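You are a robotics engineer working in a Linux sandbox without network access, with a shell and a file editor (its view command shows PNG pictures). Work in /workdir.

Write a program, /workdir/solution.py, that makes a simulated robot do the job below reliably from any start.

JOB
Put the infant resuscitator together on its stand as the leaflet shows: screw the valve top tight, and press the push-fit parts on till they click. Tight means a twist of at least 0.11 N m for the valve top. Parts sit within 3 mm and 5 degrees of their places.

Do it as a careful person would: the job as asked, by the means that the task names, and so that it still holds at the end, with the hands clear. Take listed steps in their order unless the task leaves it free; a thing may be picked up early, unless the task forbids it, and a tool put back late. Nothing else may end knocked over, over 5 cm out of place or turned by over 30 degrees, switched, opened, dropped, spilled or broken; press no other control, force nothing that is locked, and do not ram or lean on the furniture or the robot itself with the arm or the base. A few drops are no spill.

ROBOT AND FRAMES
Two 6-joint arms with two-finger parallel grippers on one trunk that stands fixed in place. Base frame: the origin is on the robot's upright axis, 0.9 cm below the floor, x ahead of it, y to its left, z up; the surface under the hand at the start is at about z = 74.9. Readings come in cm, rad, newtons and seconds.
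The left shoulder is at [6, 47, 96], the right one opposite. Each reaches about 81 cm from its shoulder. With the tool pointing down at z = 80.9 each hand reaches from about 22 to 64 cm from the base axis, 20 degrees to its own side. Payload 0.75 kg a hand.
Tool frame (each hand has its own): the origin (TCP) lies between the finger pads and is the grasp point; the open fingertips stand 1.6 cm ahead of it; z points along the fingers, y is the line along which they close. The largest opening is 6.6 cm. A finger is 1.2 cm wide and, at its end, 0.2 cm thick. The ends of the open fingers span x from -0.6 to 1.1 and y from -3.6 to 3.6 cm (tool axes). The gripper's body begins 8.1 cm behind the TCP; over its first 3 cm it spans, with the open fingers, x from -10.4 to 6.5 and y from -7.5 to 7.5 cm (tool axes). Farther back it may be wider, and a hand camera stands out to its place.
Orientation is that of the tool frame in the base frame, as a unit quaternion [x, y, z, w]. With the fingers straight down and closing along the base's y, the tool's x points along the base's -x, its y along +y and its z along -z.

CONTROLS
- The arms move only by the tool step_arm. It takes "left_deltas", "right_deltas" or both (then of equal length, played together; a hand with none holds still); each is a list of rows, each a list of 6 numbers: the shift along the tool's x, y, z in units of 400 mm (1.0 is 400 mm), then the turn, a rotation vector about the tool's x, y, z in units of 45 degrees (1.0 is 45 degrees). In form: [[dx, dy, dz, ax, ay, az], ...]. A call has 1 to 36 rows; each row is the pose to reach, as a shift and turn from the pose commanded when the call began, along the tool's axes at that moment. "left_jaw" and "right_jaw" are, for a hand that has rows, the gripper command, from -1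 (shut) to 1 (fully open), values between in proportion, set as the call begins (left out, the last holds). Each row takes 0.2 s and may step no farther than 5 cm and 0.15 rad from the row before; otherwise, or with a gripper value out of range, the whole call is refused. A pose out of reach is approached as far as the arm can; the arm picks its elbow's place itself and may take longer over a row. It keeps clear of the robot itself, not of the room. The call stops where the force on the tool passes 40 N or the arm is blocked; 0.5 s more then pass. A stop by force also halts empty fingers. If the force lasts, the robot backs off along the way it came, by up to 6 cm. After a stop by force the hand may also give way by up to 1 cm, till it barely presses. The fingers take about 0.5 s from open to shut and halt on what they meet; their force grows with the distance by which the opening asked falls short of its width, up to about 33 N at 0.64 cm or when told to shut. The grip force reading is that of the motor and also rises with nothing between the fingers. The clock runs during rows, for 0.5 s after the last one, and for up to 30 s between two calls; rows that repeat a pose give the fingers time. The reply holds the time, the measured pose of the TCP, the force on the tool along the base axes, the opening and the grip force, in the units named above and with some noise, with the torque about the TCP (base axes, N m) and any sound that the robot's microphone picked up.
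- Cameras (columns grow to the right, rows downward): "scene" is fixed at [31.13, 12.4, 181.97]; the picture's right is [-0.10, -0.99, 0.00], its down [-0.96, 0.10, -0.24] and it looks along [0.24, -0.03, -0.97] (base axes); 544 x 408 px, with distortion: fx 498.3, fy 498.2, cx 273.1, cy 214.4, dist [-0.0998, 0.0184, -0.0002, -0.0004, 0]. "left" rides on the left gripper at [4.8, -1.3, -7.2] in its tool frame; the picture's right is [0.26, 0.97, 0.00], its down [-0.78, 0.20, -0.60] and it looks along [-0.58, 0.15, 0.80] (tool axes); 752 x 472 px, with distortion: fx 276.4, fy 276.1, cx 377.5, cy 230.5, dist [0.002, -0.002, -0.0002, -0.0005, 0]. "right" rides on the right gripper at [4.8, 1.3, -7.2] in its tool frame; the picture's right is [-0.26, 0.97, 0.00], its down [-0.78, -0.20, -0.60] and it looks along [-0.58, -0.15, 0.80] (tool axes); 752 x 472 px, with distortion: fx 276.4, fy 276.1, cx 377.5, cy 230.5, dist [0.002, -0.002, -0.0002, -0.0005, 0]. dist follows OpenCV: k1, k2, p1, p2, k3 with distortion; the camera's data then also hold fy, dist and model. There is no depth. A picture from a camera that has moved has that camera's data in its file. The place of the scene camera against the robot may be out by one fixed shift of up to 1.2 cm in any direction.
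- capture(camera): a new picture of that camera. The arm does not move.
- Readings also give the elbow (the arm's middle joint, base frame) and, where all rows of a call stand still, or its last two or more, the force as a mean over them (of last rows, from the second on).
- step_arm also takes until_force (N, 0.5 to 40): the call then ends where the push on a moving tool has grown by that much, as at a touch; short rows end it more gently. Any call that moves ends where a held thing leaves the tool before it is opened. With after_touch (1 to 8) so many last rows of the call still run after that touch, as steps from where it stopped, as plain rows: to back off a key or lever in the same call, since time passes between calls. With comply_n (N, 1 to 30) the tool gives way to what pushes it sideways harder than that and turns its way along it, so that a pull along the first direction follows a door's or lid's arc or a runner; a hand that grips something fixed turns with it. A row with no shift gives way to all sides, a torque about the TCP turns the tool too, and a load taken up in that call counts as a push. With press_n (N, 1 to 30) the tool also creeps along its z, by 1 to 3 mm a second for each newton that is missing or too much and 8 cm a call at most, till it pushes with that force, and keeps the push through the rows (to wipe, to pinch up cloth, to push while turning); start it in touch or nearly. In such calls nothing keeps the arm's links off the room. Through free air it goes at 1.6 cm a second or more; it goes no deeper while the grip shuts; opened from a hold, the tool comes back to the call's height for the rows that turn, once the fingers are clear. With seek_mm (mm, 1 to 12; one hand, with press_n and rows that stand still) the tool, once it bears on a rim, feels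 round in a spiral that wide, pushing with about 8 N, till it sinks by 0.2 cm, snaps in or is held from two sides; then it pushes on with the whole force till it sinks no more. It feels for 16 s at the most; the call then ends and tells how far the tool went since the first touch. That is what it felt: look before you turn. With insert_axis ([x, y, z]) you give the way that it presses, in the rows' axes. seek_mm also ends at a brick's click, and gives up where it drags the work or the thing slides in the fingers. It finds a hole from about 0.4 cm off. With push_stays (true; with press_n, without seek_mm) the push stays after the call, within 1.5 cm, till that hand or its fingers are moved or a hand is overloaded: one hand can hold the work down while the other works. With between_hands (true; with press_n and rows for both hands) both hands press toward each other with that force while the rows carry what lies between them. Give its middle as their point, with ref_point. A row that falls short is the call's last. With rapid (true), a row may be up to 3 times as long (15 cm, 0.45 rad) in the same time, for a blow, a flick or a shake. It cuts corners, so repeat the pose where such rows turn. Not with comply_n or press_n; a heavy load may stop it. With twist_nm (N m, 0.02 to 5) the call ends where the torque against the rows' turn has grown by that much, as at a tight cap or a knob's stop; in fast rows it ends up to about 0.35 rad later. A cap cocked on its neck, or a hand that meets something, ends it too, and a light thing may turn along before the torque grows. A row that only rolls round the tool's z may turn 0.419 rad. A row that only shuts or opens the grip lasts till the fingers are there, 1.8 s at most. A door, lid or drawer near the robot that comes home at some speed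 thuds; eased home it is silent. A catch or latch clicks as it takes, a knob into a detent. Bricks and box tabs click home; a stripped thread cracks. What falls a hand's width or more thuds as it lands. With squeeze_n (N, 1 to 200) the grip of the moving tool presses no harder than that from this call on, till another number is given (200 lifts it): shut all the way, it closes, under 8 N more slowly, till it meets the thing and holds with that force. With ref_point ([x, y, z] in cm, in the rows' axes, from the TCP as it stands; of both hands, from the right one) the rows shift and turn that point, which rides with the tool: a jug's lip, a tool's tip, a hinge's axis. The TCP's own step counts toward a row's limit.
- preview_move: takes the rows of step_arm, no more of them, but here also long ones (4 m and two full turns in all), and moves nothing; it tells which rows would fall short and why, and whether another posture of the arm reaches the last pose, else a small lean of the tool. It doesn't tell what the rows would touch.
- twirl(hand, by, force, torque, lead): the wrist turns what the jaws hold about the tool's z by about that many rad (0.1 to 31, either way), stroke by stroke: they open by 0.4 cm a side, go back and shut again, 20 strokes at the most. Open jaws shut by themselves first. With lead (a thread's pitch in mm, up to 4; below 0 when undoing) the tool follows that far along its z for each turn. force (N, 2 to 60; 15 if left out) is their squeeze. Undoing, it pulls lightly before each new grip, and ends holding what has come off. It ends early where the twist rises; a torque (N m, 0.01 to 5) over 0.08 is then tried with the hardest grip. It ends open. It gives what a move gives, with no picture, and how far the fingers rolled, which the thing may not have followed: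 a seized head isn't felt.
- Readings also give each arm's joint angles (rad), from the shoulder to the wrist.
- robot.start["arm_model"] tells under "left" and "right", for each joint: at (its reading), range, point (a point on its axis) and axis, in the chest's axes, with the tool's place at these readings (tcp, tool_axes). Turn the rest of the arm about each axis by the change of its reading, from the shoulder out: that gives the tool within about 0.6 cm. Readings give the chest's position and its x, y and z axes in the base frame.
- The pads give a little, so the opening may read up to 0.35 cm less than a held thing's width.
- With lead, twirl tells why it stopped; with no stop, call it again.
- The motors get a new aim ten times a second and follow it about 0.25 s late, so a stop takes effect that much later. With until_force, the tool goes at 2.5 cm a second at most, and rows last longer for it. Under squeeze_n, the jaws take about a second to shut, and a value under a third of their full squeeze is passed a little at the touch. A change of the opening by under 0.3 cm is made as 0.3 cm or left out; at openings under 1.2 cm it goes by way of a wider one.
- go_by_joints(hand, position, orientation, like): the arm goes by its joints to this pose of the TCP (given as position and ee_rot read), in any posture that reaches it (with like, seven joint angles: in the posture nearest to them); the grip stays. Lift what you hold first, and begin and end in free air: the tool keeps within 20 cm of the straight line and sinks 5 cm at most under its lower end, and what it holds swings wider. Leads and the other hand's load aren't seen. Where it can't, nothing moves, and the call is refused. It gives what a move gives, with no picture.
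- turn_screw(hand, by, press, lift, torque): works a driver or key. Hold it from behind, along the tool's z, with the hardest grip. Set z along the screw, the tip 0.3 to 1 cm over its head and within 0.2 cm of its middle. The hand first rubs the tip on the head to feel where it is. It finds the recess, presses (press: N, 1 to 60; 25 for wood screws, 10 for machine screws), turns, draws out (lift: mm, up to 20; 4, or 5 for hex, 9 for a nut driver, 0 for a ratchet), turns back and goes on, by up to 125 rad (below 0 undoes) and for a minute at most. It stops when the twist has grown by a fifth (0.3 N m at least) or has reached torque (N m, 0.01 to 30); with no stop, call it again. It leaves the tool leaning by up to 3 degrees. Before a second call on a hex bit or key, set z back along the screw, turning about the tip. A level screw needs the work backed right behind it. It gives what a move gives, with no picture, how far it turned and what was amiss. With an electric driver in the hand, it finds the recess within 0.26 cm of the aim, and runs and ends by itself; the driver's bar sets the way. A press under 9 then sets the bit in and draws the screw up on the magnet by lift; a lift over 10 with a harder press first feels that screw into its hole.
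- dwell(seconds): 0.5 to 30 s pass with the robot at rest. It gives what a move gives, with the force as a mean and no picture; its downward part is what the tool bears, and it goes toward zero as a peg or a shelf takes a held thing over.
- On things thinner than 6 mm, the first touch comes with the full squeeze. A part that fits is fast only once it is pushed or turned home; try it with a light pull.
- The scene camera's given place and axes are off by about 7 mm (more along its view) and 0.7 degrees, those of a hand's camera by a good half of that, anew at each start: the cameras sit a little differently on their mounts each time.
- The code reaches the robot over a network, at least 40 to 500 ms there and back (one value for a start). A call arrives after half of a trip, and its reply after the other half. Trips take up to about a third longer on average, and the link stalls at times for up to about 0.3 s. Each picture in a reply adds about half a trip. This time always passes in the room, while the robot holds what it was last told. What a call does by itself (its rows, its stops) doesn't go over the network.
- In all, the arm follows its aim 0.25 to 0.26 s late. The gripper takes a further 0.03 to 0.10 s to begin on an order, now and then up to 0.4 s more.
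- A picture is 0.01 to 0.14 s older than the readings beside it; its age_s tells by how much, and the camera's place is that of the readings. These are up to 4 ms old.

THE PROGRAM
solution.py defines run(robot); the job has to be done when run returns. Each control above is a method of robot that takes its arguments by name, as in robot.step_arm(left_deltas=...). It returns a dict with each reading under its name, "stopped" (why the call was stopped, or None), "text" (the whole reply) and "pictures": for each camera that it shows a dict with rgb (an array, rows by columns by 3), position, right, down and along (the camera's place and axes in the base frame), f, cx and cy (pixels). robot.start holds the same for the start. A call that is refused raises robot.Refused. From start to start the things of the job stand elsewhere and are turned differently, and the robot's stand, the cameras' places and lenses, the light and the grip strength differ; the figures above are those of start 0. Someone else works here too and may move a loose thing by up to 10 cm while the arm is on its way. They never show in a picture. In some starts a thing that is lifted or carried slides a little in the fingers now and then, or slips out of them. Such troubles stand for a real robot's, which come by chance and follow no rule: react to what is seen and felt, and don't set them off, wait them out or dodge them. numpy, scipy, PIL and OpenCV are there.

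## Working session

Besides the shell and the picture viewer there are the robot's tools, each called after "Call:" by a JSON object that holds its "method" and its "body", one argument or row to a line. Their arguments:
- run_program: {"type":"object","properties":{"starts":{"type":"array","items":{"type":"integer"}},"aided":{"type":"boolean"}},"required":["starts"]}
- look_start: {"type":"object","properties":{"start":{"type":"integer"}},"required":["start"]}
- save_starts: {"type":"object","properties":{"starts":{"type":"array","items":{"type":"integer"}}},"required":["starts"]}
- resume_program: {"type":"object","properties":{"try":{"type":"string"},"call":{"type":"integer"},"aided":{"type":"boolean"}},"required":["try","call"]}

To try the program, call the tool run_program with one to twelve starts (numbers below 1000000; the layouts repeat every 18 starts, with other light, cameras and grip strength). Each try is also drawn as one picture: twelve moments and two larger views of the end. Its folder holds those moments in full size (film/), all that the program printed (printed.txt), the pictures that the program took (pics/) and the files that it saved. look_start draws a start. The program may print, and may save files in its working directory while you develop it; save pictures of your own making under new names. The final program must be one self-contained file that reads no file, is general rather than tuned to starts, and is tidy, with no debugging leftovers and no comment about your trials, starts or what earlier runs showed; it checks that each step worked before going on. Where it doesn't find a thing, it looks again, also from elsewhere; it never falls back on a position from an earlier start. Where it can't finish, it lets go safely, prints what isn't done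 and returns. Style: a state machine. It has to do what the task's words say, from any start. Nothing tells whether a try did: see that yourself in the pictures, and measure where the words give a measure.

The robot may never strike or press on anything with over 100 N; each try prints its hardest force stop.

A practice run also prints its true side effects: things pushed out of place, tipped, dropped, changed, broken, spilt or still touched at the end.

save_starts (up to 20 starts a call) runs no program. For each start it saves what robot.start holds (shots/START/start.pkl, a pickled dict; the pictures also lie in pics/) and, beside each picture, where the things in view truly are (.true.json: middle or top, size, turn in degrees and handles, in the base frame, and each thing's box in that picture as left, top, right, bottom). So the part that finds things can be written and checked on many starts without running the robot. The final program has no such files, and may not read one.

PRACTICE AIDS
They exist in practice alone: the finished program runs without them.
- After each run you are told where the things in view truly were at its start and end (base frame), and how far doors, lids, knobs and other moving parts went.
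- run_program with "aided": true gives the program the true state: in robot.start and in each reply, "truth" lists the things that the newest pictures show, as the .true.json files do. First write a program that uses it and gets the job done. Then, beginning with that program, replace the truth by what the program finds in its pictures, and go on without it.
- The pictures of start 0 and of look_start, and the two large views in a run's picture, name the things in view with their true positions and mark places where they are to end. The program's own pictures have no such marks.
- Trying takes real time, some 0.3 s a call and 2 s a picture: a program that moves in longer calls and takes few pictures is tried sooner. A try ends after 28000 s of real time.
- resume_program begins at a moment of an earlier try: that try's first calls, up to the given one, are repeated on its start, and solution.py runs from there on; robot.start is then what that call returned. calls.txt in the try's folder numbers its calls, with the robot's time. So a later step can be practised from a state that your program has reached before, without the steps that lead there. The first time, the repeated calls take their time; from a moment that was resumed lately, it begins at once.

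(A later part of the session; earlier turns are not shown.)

Call:
{"method": "run_program", "body": {
  "starts": [260,261,262,263,264,265,266,267,268,270,271,273]
}}

```text
start 260: the program ran to its end; ended at 1606 s after 856 calls; force stops 0; side effects: none; picture: runs/057_start260/film.png
truly, at the start (base frame, cm): resuscitator stand middle [50.4, 1.2, 76.8], turned 68.0 degrees; intake housing middle [37.2, 42.6, 78.0], turned 44.0 degrees; intake disc middle [61.8, 20.8, 75.6], turned 177.0 degrees; lip valve middle [41.1, -14.7, 76.2], turned -4.0 degrees; membrane ring middle [43.3, -38.1, 76.3], turned -175.0 degrees; resuscitator bag middle [45.4, 31.5, 78.9], turned -9.0 degrees; valve body middle [51.5, 24.6, 77.8], turned -98.0 degrees; valve top middle [44.3, -31.7, 78.3], turned -82.0 degrees; exhaust diverter middle [51.3, -22.4, 76.6], turned 162.0 degrees; face mask middle [55.3, -40.4, 77.8], turned -123.0 degrees; pressure limiter middle [44.6, -21.6, 76.8], turned 145.0 degrees; bag parts tray middle [48.3, 30.6, 75.7], turned -98.0 degrees; valve parts tray middle [49.8, -30.9, 75.7], turned -82.0 degrees
truly, at the end (base frame, cm): resuscitator stand middle [40.2, 4.9, 76.8], turned 68.0 degrees; intake housing middle [40.2, 4.9, 79.3], turned -125.0 degrees; resuscitator bag middle [40.2, 4.9, 86.3], turned 141.0 degrees; valve body middle [39.5, 3.0, 93.6], turned -112.0 degrees; valve top middle [40.2, 4.9, 97.1], turned -121.0 degrees; exhaust diverter middle [40.4, 5.4, 96.9], turned -111.0 degrees; face mask middle [40.2, 4.9, 99.7], turned -128.0 degrees; pressure limiter middle [38.4, 0.3, 95.6], turned -112.0 degrees; bag parts tray middle [48.3, 30.6, 75.7], turned -98.0 degrees; valve parts tray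 middle [49.8, -30.9, 75.7], turned -82.0 degrees; theatre towel middle [65.0, -59.9, 77.2], its own corners [[62.9, -61.9, 75.0], [59.3, -70.5, 78.2], [68.1, -67.0, 78.8], [69.4, -52.4, 75.0]], 19% lying open
The resuscitator is put together.

start 261: the program ran to its end; ended at 1784 s after 795 calls; force stops 0; side effects: none; picture: runs/057_start261/film.png
truly, at the start (base frame, cm): resuscitator stand middle [47.0, -4.0, 75.3], turned -5.0 degrees; intake housing middle [32.3, 28.0, 77.3], turned 20.0 degrees; intake disc middle [47.9, 33.0, 74.9], turned -79.0 degrees; lip valve middle [22.9, -12.2, 74.7], turned -11.0 degrees; membrane ring middle [29.7, -33.5, 74.8], turned 8.0 degrees; resuscitator bag middle [63.8, 14.5, 76.6], turned 156.0 degrees; valve body middle [43.6, 23.0, 76.3], turned -87.0 degrees; valve top middle [30.1, -21.9, 76.8], turned 12.0 degrees; exhaust diverter middle [38.9, -20.2, 75.1], turned -14.0 degrees; face mask middle [38.6, -41.8, 75.5], turned -29.0 degrees; pressure limiter middle [44.8, -34.9, 74.5], turned 136.0 degrees; valve parts tray middle [33.2, -26.9, 74.2], turned -100.0 degrees; bag parts tray middle [42.6, 28.9, 74.2], turned -114.0 degrees; resuscitator leaflet middle [67.0, -25.9, 86.8], turned -96.0 degrees
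truly, at the end (base frame, cm): resuscitator stand middle [38.3, -3.5, 75.3], turned -1.0 degrees; intake housing middle [38.3, -3.6, 77.8], turned -90.0 degrees; resuscitator bag middle [38.3, -3.6, 84.8], turned -128.0 degrees; valve body middle [38.3, -5.6, 92.1], turned -91.0 degrees; valve top middle [38.3, -3.6, 95.6], turned -74.0 degrees; exhaust diverter middle [38.3, -3.0, 95.4], turned -90.0 degrees; face mask middle [38.3, -3.6, 98.2], turned -79.0 degrees; pressure limiter middle [38.2, -8.6, 94.1], turned -141.0 degrees; theatre towel middle [45.0, -60.3, 75.7], its own corners [[42.6, -61.9, 73.5], [37.8, -69.9, 76.7], [47.0, -67.8, 77.3], [50.5, -53.5, 73.5]], 19% lying open; bag parts tray middle [42.6, 28.9, 74.2], turned -114.0 degrees; valve parts tray middle [33.2, -26.9, 74.2], turned -100.0 degrees; resuscitator leaflet middle [67.0, -25.9, 86.8], turned -96.0 degrees
The resuscitator is put together.

start 262: the program ran to its end; ended at 2088 s after 864 calls; force stops 0; side effects: none; picture: runs/057_start262/film.png
truly, at the start (base frame, cm): resuscitator stand middle [42.9, 1.9, 76.5], turned 24.0 degrees; intake housing middle [41.5, 31.1, 78.5], turned 84.0 degrees; intake disc middle [40.0, 25.0, 76.1], turned -167.0 degrees; lip valve middle [56.7, -16.4, 76.0], turned 69.0 degrees; membrane ring middle [34.6, -35.6, 76.1], turned -81.0 degrees; resuscitator bag middle [50.7, 24.8, 78.6], turned 32.0 degrees; valve body middle [35.9, 42.5, 76.7], turned 54.0 degrees; valve top middle [30.8, -29.2, 78.0], turned 118.0 degrees; exhaust diverter middle [42.5, -26.7, 76.4], turned -102.0 degrees; face mask middle [45.6, -34.9, 77.5], turned 31.0 degrees; pressure limiter middle [55.6, -28.7, 75.8], turned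 -179.0 degrees; valve parts tray middle [38.9, -27.6, 75.4], turned -81.0 degrees; bag parts tray middle [45.9, 28.7, 75.4], turned -103.0 degrees; resuscitator leaflet middle [74.0, -20.4, 88.0], turned -103.0 degrees
truly, at the end (base frame, cm): resuscitator stand middle [37.2, 2.9, 76.5], turned 21.0 degrees; intake housing middle [37.2, 2.8, 79.0], turned 48.0 degrees; resuscitator bag middle [37.2, 2.8, 86.1], turned 91.0 degrees; valve body middle [37.9, 0.9, 93.4], turned -70.0 degrees; valve top middle [37.2, 2.8, 96.9], turned -87.0 degrees; exhaust diverter middle [37.0, 3.4, 96.6], turned -69.0 degrees; face mask middle [37.2, 2.8, 99.5], turned 1.0 degrees; pressure limiter middle [38.9, -1.9, 95.4], turned -81.0 degrees; valve parts tray middle [39.2, -27.6, 75.4], turned -81.0 degrees; bag parts tray middle [45.9, 28.7, 75.4], turned -103.0 degrees; theatre towel middle [58.0, -59.5, 77.0], its own corners [[55.8, -61.4, 74.8], [51.8, -69.8, 78.0], [60.8, -66.8, 78.5], [62.8, -52.2, 74.8]], 19% lying open
approach: the right arm was stopped: out of reach
approach: the right arm was stopped: out of reach
The resuscitator is put together.

start 263: the program ran to its end; ended at 1716 s after 823 calls; force stops 0; side effects: none; picture: runs/057_start263/film.png
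truly, at the start (base frame, cm): resuscitator stand middle [49.6, 2.5, 76.1], turned -154.0 degrees; intake housing middle [55.3, 20.5, 78.1], turned 82.0 degrees; intake disc middle [48.4, 31.1, 75.7], turned -87.0 degrees; lip valve middle [61.3, -25.7, 76.3], turned 179.0 degrees; membrane ring middle [51.0, -40.3, 75.6], turned -172.0 degrees; resuscitator bag middle [55.8, 31.9, 78.2], turned -172.0 degrees; valve body middle [64.4, 20.2, 77.1], turned 7.0 degrees; valve top middle [44.3, -30.2, 77.6], turned -115.0 degrees; exhaust diverter middle [54.7, -25.8, 75.9], turned -119.0 degrees; face mask middle [61.5, -38.1, 77.1], turned -51.0 degrees; pressure limiter middle [44.1, -23.0, 76.1], turned -161.0 degrees; valve parts tray middle [52.7, -32.3, 75.0], turned -86.0 degrees; bag parts tray middle [54.1, 28.6, 75.0], turned -91.0 degrees
truly, at the end (base frame, cm): resuscitator stand middle [41.0, -4.6, 76.1], turned -147.0 degrees; lip valve middle [41.0, -4.7, 95.6], turned -131.0 degrees; resuscitator bag middle [40.9, -4.7, 85.6], turned 91.0 degrees; valve body middle [39.2, -5.8, 92.9], turned -146.0 degrees; valve top middle [40.9, -4.7, 96.4], turned -81.0 degrees; exhaust diverter middle [41.4, -4.4, 96.2], turned -147.0 degrees; face mask middle [40.9, -4.7, 99.0], turned -11.0 degrees; pressure limiter middle [36.7, -7.4, 94.9], turned -122.0 degrees; valve parts tray middle [52.7, -32.3, 75.0], turned -86.0 degrees; bag parts tray middle [54.1, 28.6, 75.0], turned -91.0 degrees; theatre towel middle [65.3, -59.4, 76.5], its own corners [[63.1, -61.3, 74.3], [59.3, -69.8, 77.5], [68.2, -66.7, 78.1], [69.9, -52.0, 74.3]], 19% lying open
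calibrate: the stand is no longer where it was
The resuscitator is put together.

start 264: the program ran to its end; ended at 1821 s after 854 calls; force stops 0; side effects: none; picture: runs/057_start264/film.png
truly, at the start (base frame, cm): resuscitator stand middle [41.7, 14.4, 74.9], turned 20.0 degrees; intake housing middle [54.1, 26.6, 76.1], turned 160.0 degrees; intake disc middle [37.8, 46.8, 74.5], turned 50.0 degrees; lip valve middle [55.9, -19.6, 75.1], turned 71.0 degrees; membrane ring middle [50.6, -9.7, 74.4], turned -3.0 degrees; resuscitator bag middle [57.3, 42.5, 76.2], turned -10.0 degrees; valve body middle [29.9, 42.6, 75.9], turned 154.0 degrees; valve top middle [47.9, -17.5, 76.4], turned -167.0 degrees; exhaust diverter middle [61.6, -9.6, 74.7], turned 71.0 degrees; face mask middle [63.9, -25.1, 75.9], turned -158.0 degrees; pressure limiter middle [48.8, -28.2, 74.9], turned 90.0 degrees; bag parts tray middle [40.7, 38.4, 73.8], turned -85.0 degrees
truly, at the end (base frame, cm): resuscitator stand middle [37.6, 3.3, 74.9], turned 20.0 degrees; lip valve middle [37.6, 3.2, 94.4], turned 102.0 degrees; resuscitator bag middle [37.6, 3.2, 84.4], turned 78.0 degrees; valve body middle [38.3, 1.3, 91.7], turned -68.0 degrees; valve top middle [37.6, 3.2, 95.2], turned -144.0 degrees; exhaust diverter middle [37.4, 3.7, 95.0], turned -67.0 degrees; face mask middle [37.6, 3.2, 97.8], turned -111.0 degrees; pressure limiter middle [39.4, -1.5, 93.7], turned -124.0 degrees; bag parts tray middle [40.7, 38.4, 73.8], turned -85.0 degrees
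The resuscitator is put together.

start 265: the program ran to its end; ended at 1761 s after 508 calls; force stops 0; side effects: none; picture: runs/057_start265/film.png
truly, at the start (base frame, cm): resuscitator stand middle [57.3, -2.1, 75.0], turned -50.0 degrees; intake housing middle [48.6, 29.6, 77.0], turned 83.0 degrees; intake disc middle [66.4, 23.6, 73.8], turned -14.0 degrees; lip valve middle [56.8, -20.3, 74.5], turned 113.0 degrees; membrane ring middle [53.7, -39.0, 74.6], turned 156.0 degrees; resuscitator bag middle [58.4, 34.0, 77.1], turned 125.0 degrees; valve body middle [49.1, 16.5, 76.0], turned -39.0 degrees; valve top middle [45.5, -33.2, 76.5], turned -95.0 degrees; exhaust diverter middle [58.9, -29.1, 74.9], turned 88.0 degrees; face mask middle [55.2, -48.0, 75.2], turned -143.0 degrees; pressure limiter middle [51.3, -25.3, 75.1], turned -124.0 degrees; bag parts tray middle [53.2, 25.8, 73.9], turned -77.0 degrees; valve parts tray middle [51.0, -33.7, 73.9], turned -95.0 degrees
truly, at the end (base frame, cm): resuscitator stand middle [44.8, -8.9, 75.0], turned -47.0 degrees; intake housing middle [62.8, -0.4, 75.5], turned 62.0 degrees; intake disc middle [66.4, 23.6, 73.8], turned -14.0 degrees; lip valve middle [56.8, -20.3, 74.5], turned 113.0 degrees; membrane ring middle [53.7, -39.0, 74.6], turned 156.0 degrees; resuscitator bag middle [59.1, 34.5, 77.1], turned 35.0 degrees; valve body middle [48.9, 17.2, 76.0], turned 47.0 degrees; valve top middle [45.5, -33.2, 76.5], turned -95.0 degrees; exhaust diverter middle [58.9, -29.1, 74.9], turned 88.0 degrees; face mask middle [55.2, -48.0, 75.2], turned -143.0 degrees; pressure limiter middle [51.3, -25.3, 75.1], turned -124.0 degrees; valve parts tray middle [51.0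, -33.7, 73.9], turned -95.0 degrees; bag parts tray middle [53.2, 25.8, 73.9], turned -77.0 degrees
carry: the left arm was stopped: stopped in row 24 (left hand): the held thing left the tool; the commanded pose is now the measured one
pick: the intake housing cannot be taken where it is
pick: the intake housing cannot be taken where it is
pick: the intake housing cannot be taken where it is
nudge: the intake housing can be neither taken nor slid where it is
nudge: the intake housing can be neither taken nor slid where it is
nudge: the intake housing can be neither taken nor slid where it is
nudge: the intake housing can be neither taken nor slid where it is
nudge: the intake housing can be neither taken nor slid where it is
nudge: the intake housing can be neither taken nor slid where it is
nudge: the intake housing can be neither taken nor slid where it is
Not done: mounting the intake housing, mounting the intake disc, mounting the bag, mounting the valve body, mounting the lip valve, mounting the valve top, mounting the membrane ring, mounting the exhaust diverter, mounting the face mask, mounting the pressure limiter

start 266: the program ran to its end; ended at 1607 s after 791 calls; force stops 0; side effects: none; picture: runs/057_start266/film.png
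truly, at the start (base frame, cm): resuscitator stand middle [51.3, 8.3, 76.5], turned -147.0 degrees; intake housing middle [38.3, 32.2, 78.5], turned 42.0 degrees; intake disc middle [37.7, 49.0, 76.1], turned -9.0 degrees; lip valve middle [41.6, -8.1, 76.0], turned -170.0 degrees; membrane ring middle [32.8, -29.4, 75.3], turned 21.0 degrees; resuscitator bag middle [49.6, 45.7, 78.6], turned -124.0 degrees; valve body middle [37.5, 41.8, 77.5], turned 63.0 degrees; valve top middle [40.2, -24.0, 78.0], turned -85.0 degrees; exhaust diverter middle [51.9, -14.5, 76.4], turned 145.0 degrees; face mask middle [42.4, -32.0, 77.5], turned -109.0 degrees; pressure limiter middle [59.2, -41.3, 75.8], turned 102.0 degrees; bag parts tray middle [42.6, 38.0, 75.4], turned -97.0 degrees; valve parts tray middle [45.7, -23.6, 75.4], turned -85.0 degrees
truly, at the end (base frame, cm): resuscitator stand middle [35.8, 1.6, 76.5], turned -150.0 degrees; intake housing middle [35.8, 1.5, 79.0], turned 12.0 degrees; resuscitator bag middle [35.8, 1.5, 86.0], turned 130.0 degrees; valve body middle [36.8, -0.2, 93.3], turned -60.0 degrees; valve top middle [35.8, 1.5, 96.9], turned 26.0 degrees; exhaust diverter middle [35.5, 2.0, 96.6], turned -60.0 degrees; face mask middle [35.8, 1.5, 99.5], turned 13.0 degrees; pressure limiter middle [38.3, -2.8, 95.4], turned -35.0 degrees; bag parts tray middle [42.6, 38.0, 75.4], turned -97.0 degrees; valve parts tray middle [45.7, -23.6, 75.4], turned -85.0 degrees; theatre towel middle [63.0, -52.7, 77.0], its own corners [[61.0, -54.8, 74.8], [57.7, -63.5, 78.0], [66.4, -59.8, 78.5], [67.3, -45.1, 74.8]], 19% lying open
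pick: the intake disc is no longer where it was
The resuscitator is put together.

start 267: the program ran to its end; ended at 1552 s after 792 calls; force stops 0; side effects: none; picture: runs/057_start267/film.png
truly, at the start (base frame, cm): resuscitator stand middle [41.9, -2.7, 76.1], turned 179.0 degrees; intake housing middle [63.6, 22.2, 78.1], turned -136.0 degrees; intake disc middle [48.0, 35.8, 75.7], turned -122.0 degrees; lip valve middle [34.5, -30.5, 75.6], turned 95.0 degrees; membrane ring middle [43.3, -39.6, 75.7], turned -23.0 degrees; resuscitator bag middle [56.1, 36.0, 78.3], turned -100.0 degrees; valve body middle [56.0, 21.9, 77.1], turned -29.0 degrees; valve top middle [45.4, -23.8, 77.6], turned 90.0 degrees; exhaust diverter middle [53.9, -23.0, 76.0], turned -86.0 degrees; face mask middle [59.2, -31.2, 77.1], turned -133.0 degrees; pressure limiter middle [49.0, -31.1, 76.2], turned -173.0 degrees; valve parts tray middle [50.8, -29.3, 75.0], turned -86.0 degrees
truly, at the end (base frame, cm): resuscitator stand middle [39.8, -3.9, 76.1], turned -179.0 degrees; intake housing middle [39.8, -3.9, 78.6], turned -176.0 degrees; resuscitator bag middle [39.8, -3.9, 85.6], turned 75.0 degrees; valve body middle [39.8, -6.0, 92.9], turned -90.0 degrees; valve top middle [39.8, -3.9, 96.4], turned 113.0 degrees; exhaust diverter middle [39.8, -3.4, 96.2], turned -90.0 degrees; face mask middle [39.8, -3.9, 99.1], turned -104.0 degrees; valve parts tray middle [50.8, -29.3, 75.0], turned -86.0 degrees; theatre towel middle [62.3, -59.6, 76.5], its own corners [[60.1, -61.5, 74.4], [56.1, -69.9, 77.5], [65.1, -66.9, 78.1], [67.0, -52.3, 74.4]], 19% lying open; bag parts tray middle [55.3, 27.8, 75.0], turned -77.0 degrees
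The resuscitator is put together.

start 268: the program ran to its end; ended at 1740 s after 789 calls; force stops 0; side effects: none; picture: runs/057_start268/film.png
truly, at the start (base frame, cm): resuscitator stand middle [50.6, -3.5, 75.6], turned -121.0 degrees; intake housing middle [62.3, 28.4, 76.8], turned 151.0 degrees; intake disc middle [39.3, 29.6, 75.2], turned -77.0 degrees; lip valve middle [41.5, -27.6, 75.9], turned 10.0 degrees; membrane ring middle [48.7, -40.8, 75.1], turned -8.0 degrees; resuscitator bag middle [47.8, 31.3, 77.7], turned -43.0 degrees; valve body middle [45.6, 20.8, 76.6], turned -71.0 degrees; valve top middle [44.7, -34.6, 77.1], turned -84.0 degrees; exhaust diverter middle [53.0, -27.5, 75.4], turned -84.0 degrees; face mask middle [58.7, -47.4, 75.8], turned 128.0 degrees; pressure limiter middle [58.2, -29.3, 75.6], turned -143.0 degrees; valve parts tray middle [50.2, -34.0, 74.5], turned -84.0 degrees; bag parts tray middle [44.3, 26.6, 74.5], turned -100.0 degrees; resuscitator leaflet middle [80.2, -28.0, 87.1], turned -81.0 degrees
truly, at the end (base frame, cm): resuscitator stand middle [40.3, -4.3, 75.6], turned -116.0 degrees; intake housing middle [40.2, -4.3, 78.1], turned 109.0 degrees; resuscitator bag middle [40.2, -4.3, 85.1], turned 118.0 degrees; valve body middle [39.4, -6.2, 92.4], turned -116.0 degrees; valve top middle [40.2, -4.3, 95.9], turned -135.0 degrees; exhaust diverter middle [40.5, -3.8, 95.7], turned -115.0 degrees; face mask middle [40.2, -4.3, 98.5], turned 178.0 degrees; pressure limiter middle [38.1, -8.8, 94.4], turned -91.0 degrees; valve parts tray middle [50.2, -34.0, 74.5], turned -84.0 degrees; bag parts tray middle [44.3, 26.6, 74.5], turned -100.0 degrees; theatre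 towel middle [63.6, -64.8, 76.0], its own corners [[61.5, -66.7, 73.9], [57.8, -75.3, 77.0], [66.7, -72.0, 77.6], [68.2, -57.3, 73.9]], 19% lying open
The resuscitator is put together.

start 270: the program ran to its end; ended at 1709 s after 821 calls; force stops 0; side effects: none; picture: runs/057_start270/film.png
truly, at the start (base frame, cm): resuscitator stand middle [56.5, 13.4, 76.7], turned 157.0 degrees; intake housing middle [38.7, 34.9, 78.7], turned -80.0 degrees; intake disc middle [60.5, 39.0, 75.5], turned 126.0 degrees; lip valve middle [39.9, -12.5, 76.2], turned -172.0 degrees; membrane ring middle [47.8, -31.4, 76.2], turned -90.0 degrees; resuscitator bag middle [37.9, 45.5, 78.8], turned 86.0 degrees; valve body middle [47.6, 38.5, 77.7], turned 79.0 degrees; valve top middle [46.7, -25.3, 78.2], turned 77.0 degrees; exhaust diverter middle [58.2, -21.0, 76.5], turned 48.0 degrees; face mask middle [58.2, -31.5, 77.7], turned 135.0 degrees; pressure limiter middle [45.7, -8.0, 75.9], turned 83.0 degrees; bag parts tray middle [43.1, 41.3, 75.6], turned -80.0 degrees; valve parts tray middle [53.3, -24.2, 75.6], turned -90.0 degrees
truly, at the end (base frame, cm): resuscitator stand middle [40.0, 4.6, 76.7], turned 155.0 degrees; lip valve middle [40.0, 4.6, 96.2], turned -90.0 degrees; resuscitator bag middle [39.9, 4.6, 86.2], turned 153.0 degrees; valve body middle [39.1, 2.8, 93.5], turned -114.0 degrees; valve top middle [39.9, 4.6, 97.0], turned 177.0 degrees; exhaust diverter middle [40.2, 5.1, 96.8], turned -113.0 degrees; face mask middle [39.9, 4.6, 99.6], turned -143.0 degrees; pressure limiter middle [37.9, 0.0, 95.5], turned -131.0 degrees; bag parts tray middle [43.1, 41.3, 75.6], turned -80.0 degrees; valve parts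 tray middle [53.3, -24.2, 75.6], turned -90.0 degrees
The resuscitator is put together.

start 271: the program ran to its end; ended at 2055 s after 806 calls; force stops 0; side effects: none; picture: runs/057_start271/film.png
truly, at the start (base frame, cm): resuscitator stand middle [40.6, -13.4, 75.9], turned -179.0 degrees; intake housing middle [56.3, 30.0, 77.1], turned 6.0 degrees; intake disc middle [38.0, 28.2, 74.7], turned 171.0 degrees; lip valve middle [31.2, -27.8, 75.3], turned 14.0 degrees; membrane ring middle [30.1, -33.9, 74.6], turned -45.0 degrees; resuscitator bag middle [56.2, 17.0, 78.0], turned 171.0 degrees; valve body middle [48.4, 12.8, 76.9], turned 106.0 degrees; valve top middle [38.5, -42.7, 77.4], turned 137.0 degrees; exhaust diverter middle [47.2, -36.1, 75.7], turned -142.0 degrees; face mask middle [46.9, -55.2, 76.9], turned 92.0 degrees; pressure limiter middle [39.7, -49.1, 75.9], turned 27.0 degrees; bag parts tray middle [50.1, 11.3, 74.8], turned -85.0 degrees; valve parts tray middle [41.9, -44.3, 74.8], turned -101.0 degrees; resuscitator leaflet middle [71.6, -37.2, 87.3], turned -91.0 degrees
truly, at the end (base frame, cm): resuscitator stand middle [34.1, -9.7, 75.9], turned 178.0 degrees; resuscitator bag middle [34.1, -9.7, 85.4], turned 154.0 degrees; valve body middle [34.0, -11.7, 92.7], turned -93.0 degrees; valve top middle [34.1, -9.7, 96.2], turned 66.0 degrees; exhaust diverter middle [34.1, -9.1, 96.0], turned -92.0 degrees; face mask middle [34.1, -9.7, 98.8], turned 154.0 degrees; pressure limiter middle [33.9, -14.6, 94.7], turned -123.0 degrees; valve parts tray middle [41.9, -44.3, 74.8], turned -101.0 degrees; resuscitator leaflet middle [71.6, -37.2, 87.3], turned -91.0 degrees
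The resuscitator is put together.

start 273: the program ran to its end; ended at 1710 s after 796 calls; force stops 0; side effects: none; picture: runs/057_start273/film.png
truly, at the start (base frame, cm): resuscitator stand middle [52.8, -0.8, 74.8], turned 103.0 degrees; intake housing middle [44.5, 35.5, 76.8], turned -169.0 degrees; intake disc middle [48.6, 21.0, 74.4], turned -110.0 degrees; lip valve middle [53.7, -42.4, 74.3], turned -159.0 degrees; membrane ring middle [37.5, -42.6, 74.4], turned 87.0 degrees; resuscitator bag middle [52.4, 33.9, 76.9], turned -173.0 degrees; valve body middle [58.7, 18.0, 75.0], turned 107.0 degrees; valve top middle [37.7, -29.1, 76.3], turned 175.0 degrees; exhaust diverter middle [44.8, -27.8, 74.7], turned -99.0 degrees; face mask middle [36.5, -35.9, 75.8], turned 159.0 degrees; pressure limiter middle [53.1, -20.2, 74.1], turned -39.0 degrees; valve parts tray middle [40.5, -33.2, 73.7], turned -99.0 degrees; bag parts tray middle [48.8, 27.3, 73.7], turned -108.0 degrees; resuscitator leaflet middle [71.6, -25.0, 86.3], turned -100.0 degrees
truly, at the end (base frame, cm): resuscitator stand middle [38.4, -2.8, 74.8], turned 103.0 degrees; intake housing middle [38.5, -2.7, 77.3], turned 152.0 degrees; resuscitator bag middle [38.5, -2.7, 84.3], turned 107.0 degrees; valve body middle [39.0, -4.7, 91.6], turned -76.0 degrees; valve top middle [38.5, -2.7, 95.1], turned -63.0 degrees; exhaust diverter middle [38.3, -2.2, 94.9], turned -75.0 degrees; face mask middle [38.5, -2.7, 97.8], turned 97.0 degrees; pressure limiter middle [39.7, -7.6, 93.6], turned -142.0 degrees; valve parts tray middle [40.5, -33.2, 73.7], turned -99.0 degrees; bag parts tray middle [48.8, 27.3, 73.7], turned -108.0 degrees; theatre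 towel middle [54.5, -65.9, 75.2], its own corners [[52.1, -67.6, 73.1], [47.3, -75.6, 76.2], [56.6, -73.4, 76.8], [59.9, -59.1, 73.1]], 19% lying open
The resuscitator is put together.
```

```bash
cd /workdir && cmp solution.py dev/final_v5.py && echo same && ls && ls tries 2>/dev/null | tail -20
```

```text
same
build.py
dev
lg
pics
runs
shots
solution.py
src
start0
view
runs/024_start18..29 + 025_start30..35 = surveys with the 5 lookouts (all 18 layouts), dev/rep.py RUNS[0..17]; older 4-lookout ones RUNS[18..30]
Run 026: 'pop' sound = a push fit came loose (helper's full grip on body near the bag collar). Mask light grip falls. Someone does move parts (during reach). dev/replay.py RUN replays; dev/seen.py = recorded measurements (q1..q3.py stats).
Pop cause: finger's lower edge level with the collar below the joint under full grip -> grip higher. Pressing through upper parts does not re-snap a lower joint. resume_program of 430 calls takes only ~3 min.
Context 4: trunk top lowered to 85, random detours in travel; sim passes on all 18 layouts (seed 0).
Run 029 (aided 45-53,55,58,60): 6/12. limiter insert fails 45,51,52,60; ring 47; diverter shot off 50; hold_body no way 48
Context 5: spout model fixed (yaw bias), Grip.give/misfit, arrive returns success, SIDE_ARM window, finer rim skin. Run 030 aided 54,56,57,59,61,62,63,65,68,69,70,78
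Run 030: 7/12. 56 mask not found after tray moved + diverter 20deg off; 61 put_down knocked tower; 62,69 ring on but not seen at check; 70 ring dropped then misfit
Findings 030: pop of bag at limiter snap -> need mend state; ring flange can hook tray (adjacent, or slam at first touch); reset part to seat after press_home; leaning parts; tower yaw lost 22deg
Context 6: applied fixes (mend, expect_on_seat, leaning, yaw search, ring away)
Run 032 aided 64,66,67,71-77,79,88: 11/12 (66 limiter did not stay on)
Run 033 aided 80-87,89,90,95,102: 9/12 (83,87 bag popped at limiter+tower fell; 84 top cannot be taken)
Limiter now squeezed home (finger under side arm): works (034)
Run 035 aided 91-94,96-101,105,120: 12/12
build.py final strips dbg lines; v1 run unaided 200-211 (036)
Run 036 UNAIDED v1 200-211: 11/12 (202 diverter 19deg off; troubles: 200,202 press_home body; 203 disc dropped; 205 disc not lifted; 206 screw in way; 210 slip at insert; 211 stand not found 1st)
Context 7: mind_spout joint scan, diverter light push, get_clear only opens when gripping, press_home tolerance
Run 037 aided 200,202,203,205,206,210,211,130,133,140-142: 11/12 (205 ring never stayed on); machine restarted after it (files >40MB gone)
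```

```bash
cd /workdir && cat dev/pics.py; cat /tmp/last.py; find . -maxdepth 2 -name '057*' | head -20
```

```text
"pics.py RUN a b [crop]: sheet of an unaided run's pictures by call number"
import cv2,glob,numpy as np,os,sys
d='/workdir/runs/'+sys.argv[1];a,b=int(sys.argv[2]),int(sys.argv[3]);full=len(sys.argv)>4
A=sorted([f for f in glob.glob(d+'/pics/*.png') if not os.path.basename(f).startswith('000_')],key=lambda f:int(os.path.basename(f).split('_')[0]))
C=[int(l.split()[0]) for l in open(d+'/calls.txt') if 'capture' in l]
I=[]
for n,f in zip(C,A):
  if a<=n<=b:
    im=cv2.imread(f)[::-1,::-1];im=(im if full else im[130:470,206:546]).copy();im=cv2.resize((255*(im/255)**.85).astype(np.uint8),(600,376) if full else (300,300),interpolation=cv2.INTER_AREA);cv2.putText(im,'%d %s'%(n,os.path.basename(f)),(2,14),0,.5,(0,0,255),1);I.append(im)
k=3 if full else 6
while len(I)%k:I.append(I[0]*0)
cv2.imwrite('/workdir/view/a.png',np.vstack([np.hstack(I[i:i+k]) for i in range(0,len(I),k)]))
import glob,sys,numpy as np
from PIL import Image, ImageDraw
ims=[]
for s in range(224,236):
    f=sorted(glob.glob(f'runs/052_start{s}/pics/*.png'), key=lambda p:int(p.split('/')[-1].split('_')[0]))[-1]
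    im=Image.open(f).convert('RGB').resize((564,354))
    ImageDraw.Draw(im).text((5,5),f'{s} '+f.split('/')[-1],fill=(255,0,0))
    ims.append(im)
sheet=Image.new('RGB',(564*3,354*4))
for i,im in enumerate(ims): sheet.paste(im,(564*(i%3),354*(i//3)))
sheet.save('view/last.png')
./runs/057_start260
./runs/057_start265
./runs/057_start271
./runs/057_start268
./runs/057_start266
./runs/057_start262
./runs/057_start264
./runs/057_start261
./runs/057_start270
./runs/057_start273
./runs/057_start267
./runs/057_start263
```

```bash
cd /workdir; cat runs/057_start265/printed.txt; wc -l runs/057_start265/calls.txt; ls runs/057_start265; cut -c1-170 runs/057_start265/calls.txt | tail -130
```

```text
carry: the left arm was stopped: stopped in row 24 (left hand): the held thing left the tool; the commanded pose is now the measured one
pick: the intake housing cannot be taken where it is
pick: the intake housing cannot be taken where it is
pick: the intake housing cannot be taken where it is
nudge: the intake housing can be neither taken nor slid where it is
nudge: the intake housing can be neither taken nor slid where it is
nudge: the intake housing can be neither taken nor slid where it is
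nudge: the intake housing can be neither taken nor slid where it is
nudge: the intake housing can be neither taken nor slid where it is
nudge: the intake housing can be neither taken nor slid where it is
nudge: the intake housing can be neither taken nor slid where it is
Not done: mounting the intake housing, mounting the intake disc, mounting the bag, mounting the valve body, mounting the lip valve, mounting the valve top, mounting the membrane ring, mounting the exhaust diverter, mounting the face mask, mounting the pressure limiter
508 runs/057_start265/calls.txt
calls.txt
film
film.png
pics
printed.txt
solution.py
379 1281.3 s capture
380 1286.6 s step_arm
381 1291.4 s step_arm
382 1291.5 s capture
383 1298.5 s step_arm
384 1298.7 s capture
385 1304.0 s step_arm
386 1309.2 s step_arm
387 1316.2 s step_arm
388 1316.4 s capture
389 1324.3 s step_arm
390 1324.4 s capture
391 1329.5 s step_arm
392 1329.7 s capture
393 1337.3 s step_arm
394 1342.7 s step_arm
395 1347.7 s step_arm
396 1347.8 s capture
397 1348.9 s go_by_joints
398 1349.8 s go_by_joints
399 1355.0 s step_arm
400 1360.0 s step_arm
401 1367.6 s step_arm
402 1367.7 s capture
403 1375.1 s step_arm
404 1381.1 s step_arm
405 1386.7 s step_arm
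406 1386.8 s capture
407 1393.0 s step_arm
408 1398.8 s step_arm
409 1398.9 s capture
410 1405.4 s step_arm
411 1405.6 s capture
412 1411.1 s step_arm
413 1416.3 s step_arm
414 1423.5 s step_arm
415 1423.6 s capture
416 1430.5 s step_arm
417 1430.6 s capture
418 1436.6 s step_arm
419 1436.7 s capture
420 1441.7 s step_arm
421 1446.3 s step_arm
422 1452.5 s step_arm
423 1458.3 s step_arm
424 1458.4 s capture
425 1462.2 s go_by_joints
426 1463.0 s go_by_joints
427 1469.1 s step_arm
428 1474.9 s step_arm
429 1481.2 s step_arm
430 1481.3 s capture
431 1487.5 s step_arm
432 1487.6 s capture
433 1493.1 s step_arm
434 1493.2 s capture
435 1497.5 s step_arm
436 1497.5 s capture
437 1500.1 s step_arm
438 1500.2 s capture
439 1502.7 s step_arm
440 1502.8 s capture
441 1506.5 s step_arm
442 1506.6 s capture
443 1510.1 s step_arm
444 1515.1 s step_arm
445 1515.2 s capture
446 1519.4 s step_arm
447 1519.5 s capture
448 1522.0 s step_arm
449 1522.1 s capture
450 1524.6 s step_arm
451 1524.7 s capture
452 1528.4 s step_arm
453 1528.5 s capture
454 1531.6 s step_arm
455 1567.4 s step_arm
456 1573.0 s step_arm
457 1573.1 s capture
458 1579.3 s step_arm
459 1584.9 s step_arm
460 1585.0 s capture
461 1591.9 s step_arm
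462 1592.0 s capture
463 1597.9 s step_arm
464 1603.3 s step_arm
465 1608.5 s step_arm
466 1613.3 s step_arm
467 1613.4 s capture
468 1618.9 s step_arm
469 1624.1 s step_arm
470 1624.2 s capture
471 1630.5 s step_arm
472 1630.7 s capture
473 1635.5 s step_arm
474 1639.9 s step_arm
475 1645.7 s step_arm
476 1651.1 s step_arm
477 1651.2 s capture
478 1652.3 s go_by_joints
479 1653.1 s go_by_joints
480 1658.7 s step_arm
481 1664.1 s step_arm
482 1669.0 s step_arm
483 1673.6 s step_arm
484 1673.7 s capture
485 1678.6 s step_arm
486 1683.2 s step_arm
487 1689.1 s step_arm
488 1694.9 s step_arm
489 1695.0 s capture
490 1702.8 s step_arm
491 1702.9 s capture
492 1707.3 s step_arm
493 1707.5 s capture
494 1712.4 s step_arm
495 1717.0 s step_arm
496 1724.4 s step_arm
497 1724.5 s capture
498 1727.3 s step_arm
499 1727.4 s capture
500 1730.5 s step_arm
501 1730.6 s capture
502 1735.2 s step_arm
503 1739.4 s step_arm
504 1744.8 s step_arm
505 1750.0 s step_arm
506 1750.1 s capture
507 1755.7 s step_arm
508 1760.8 s step_arm
```

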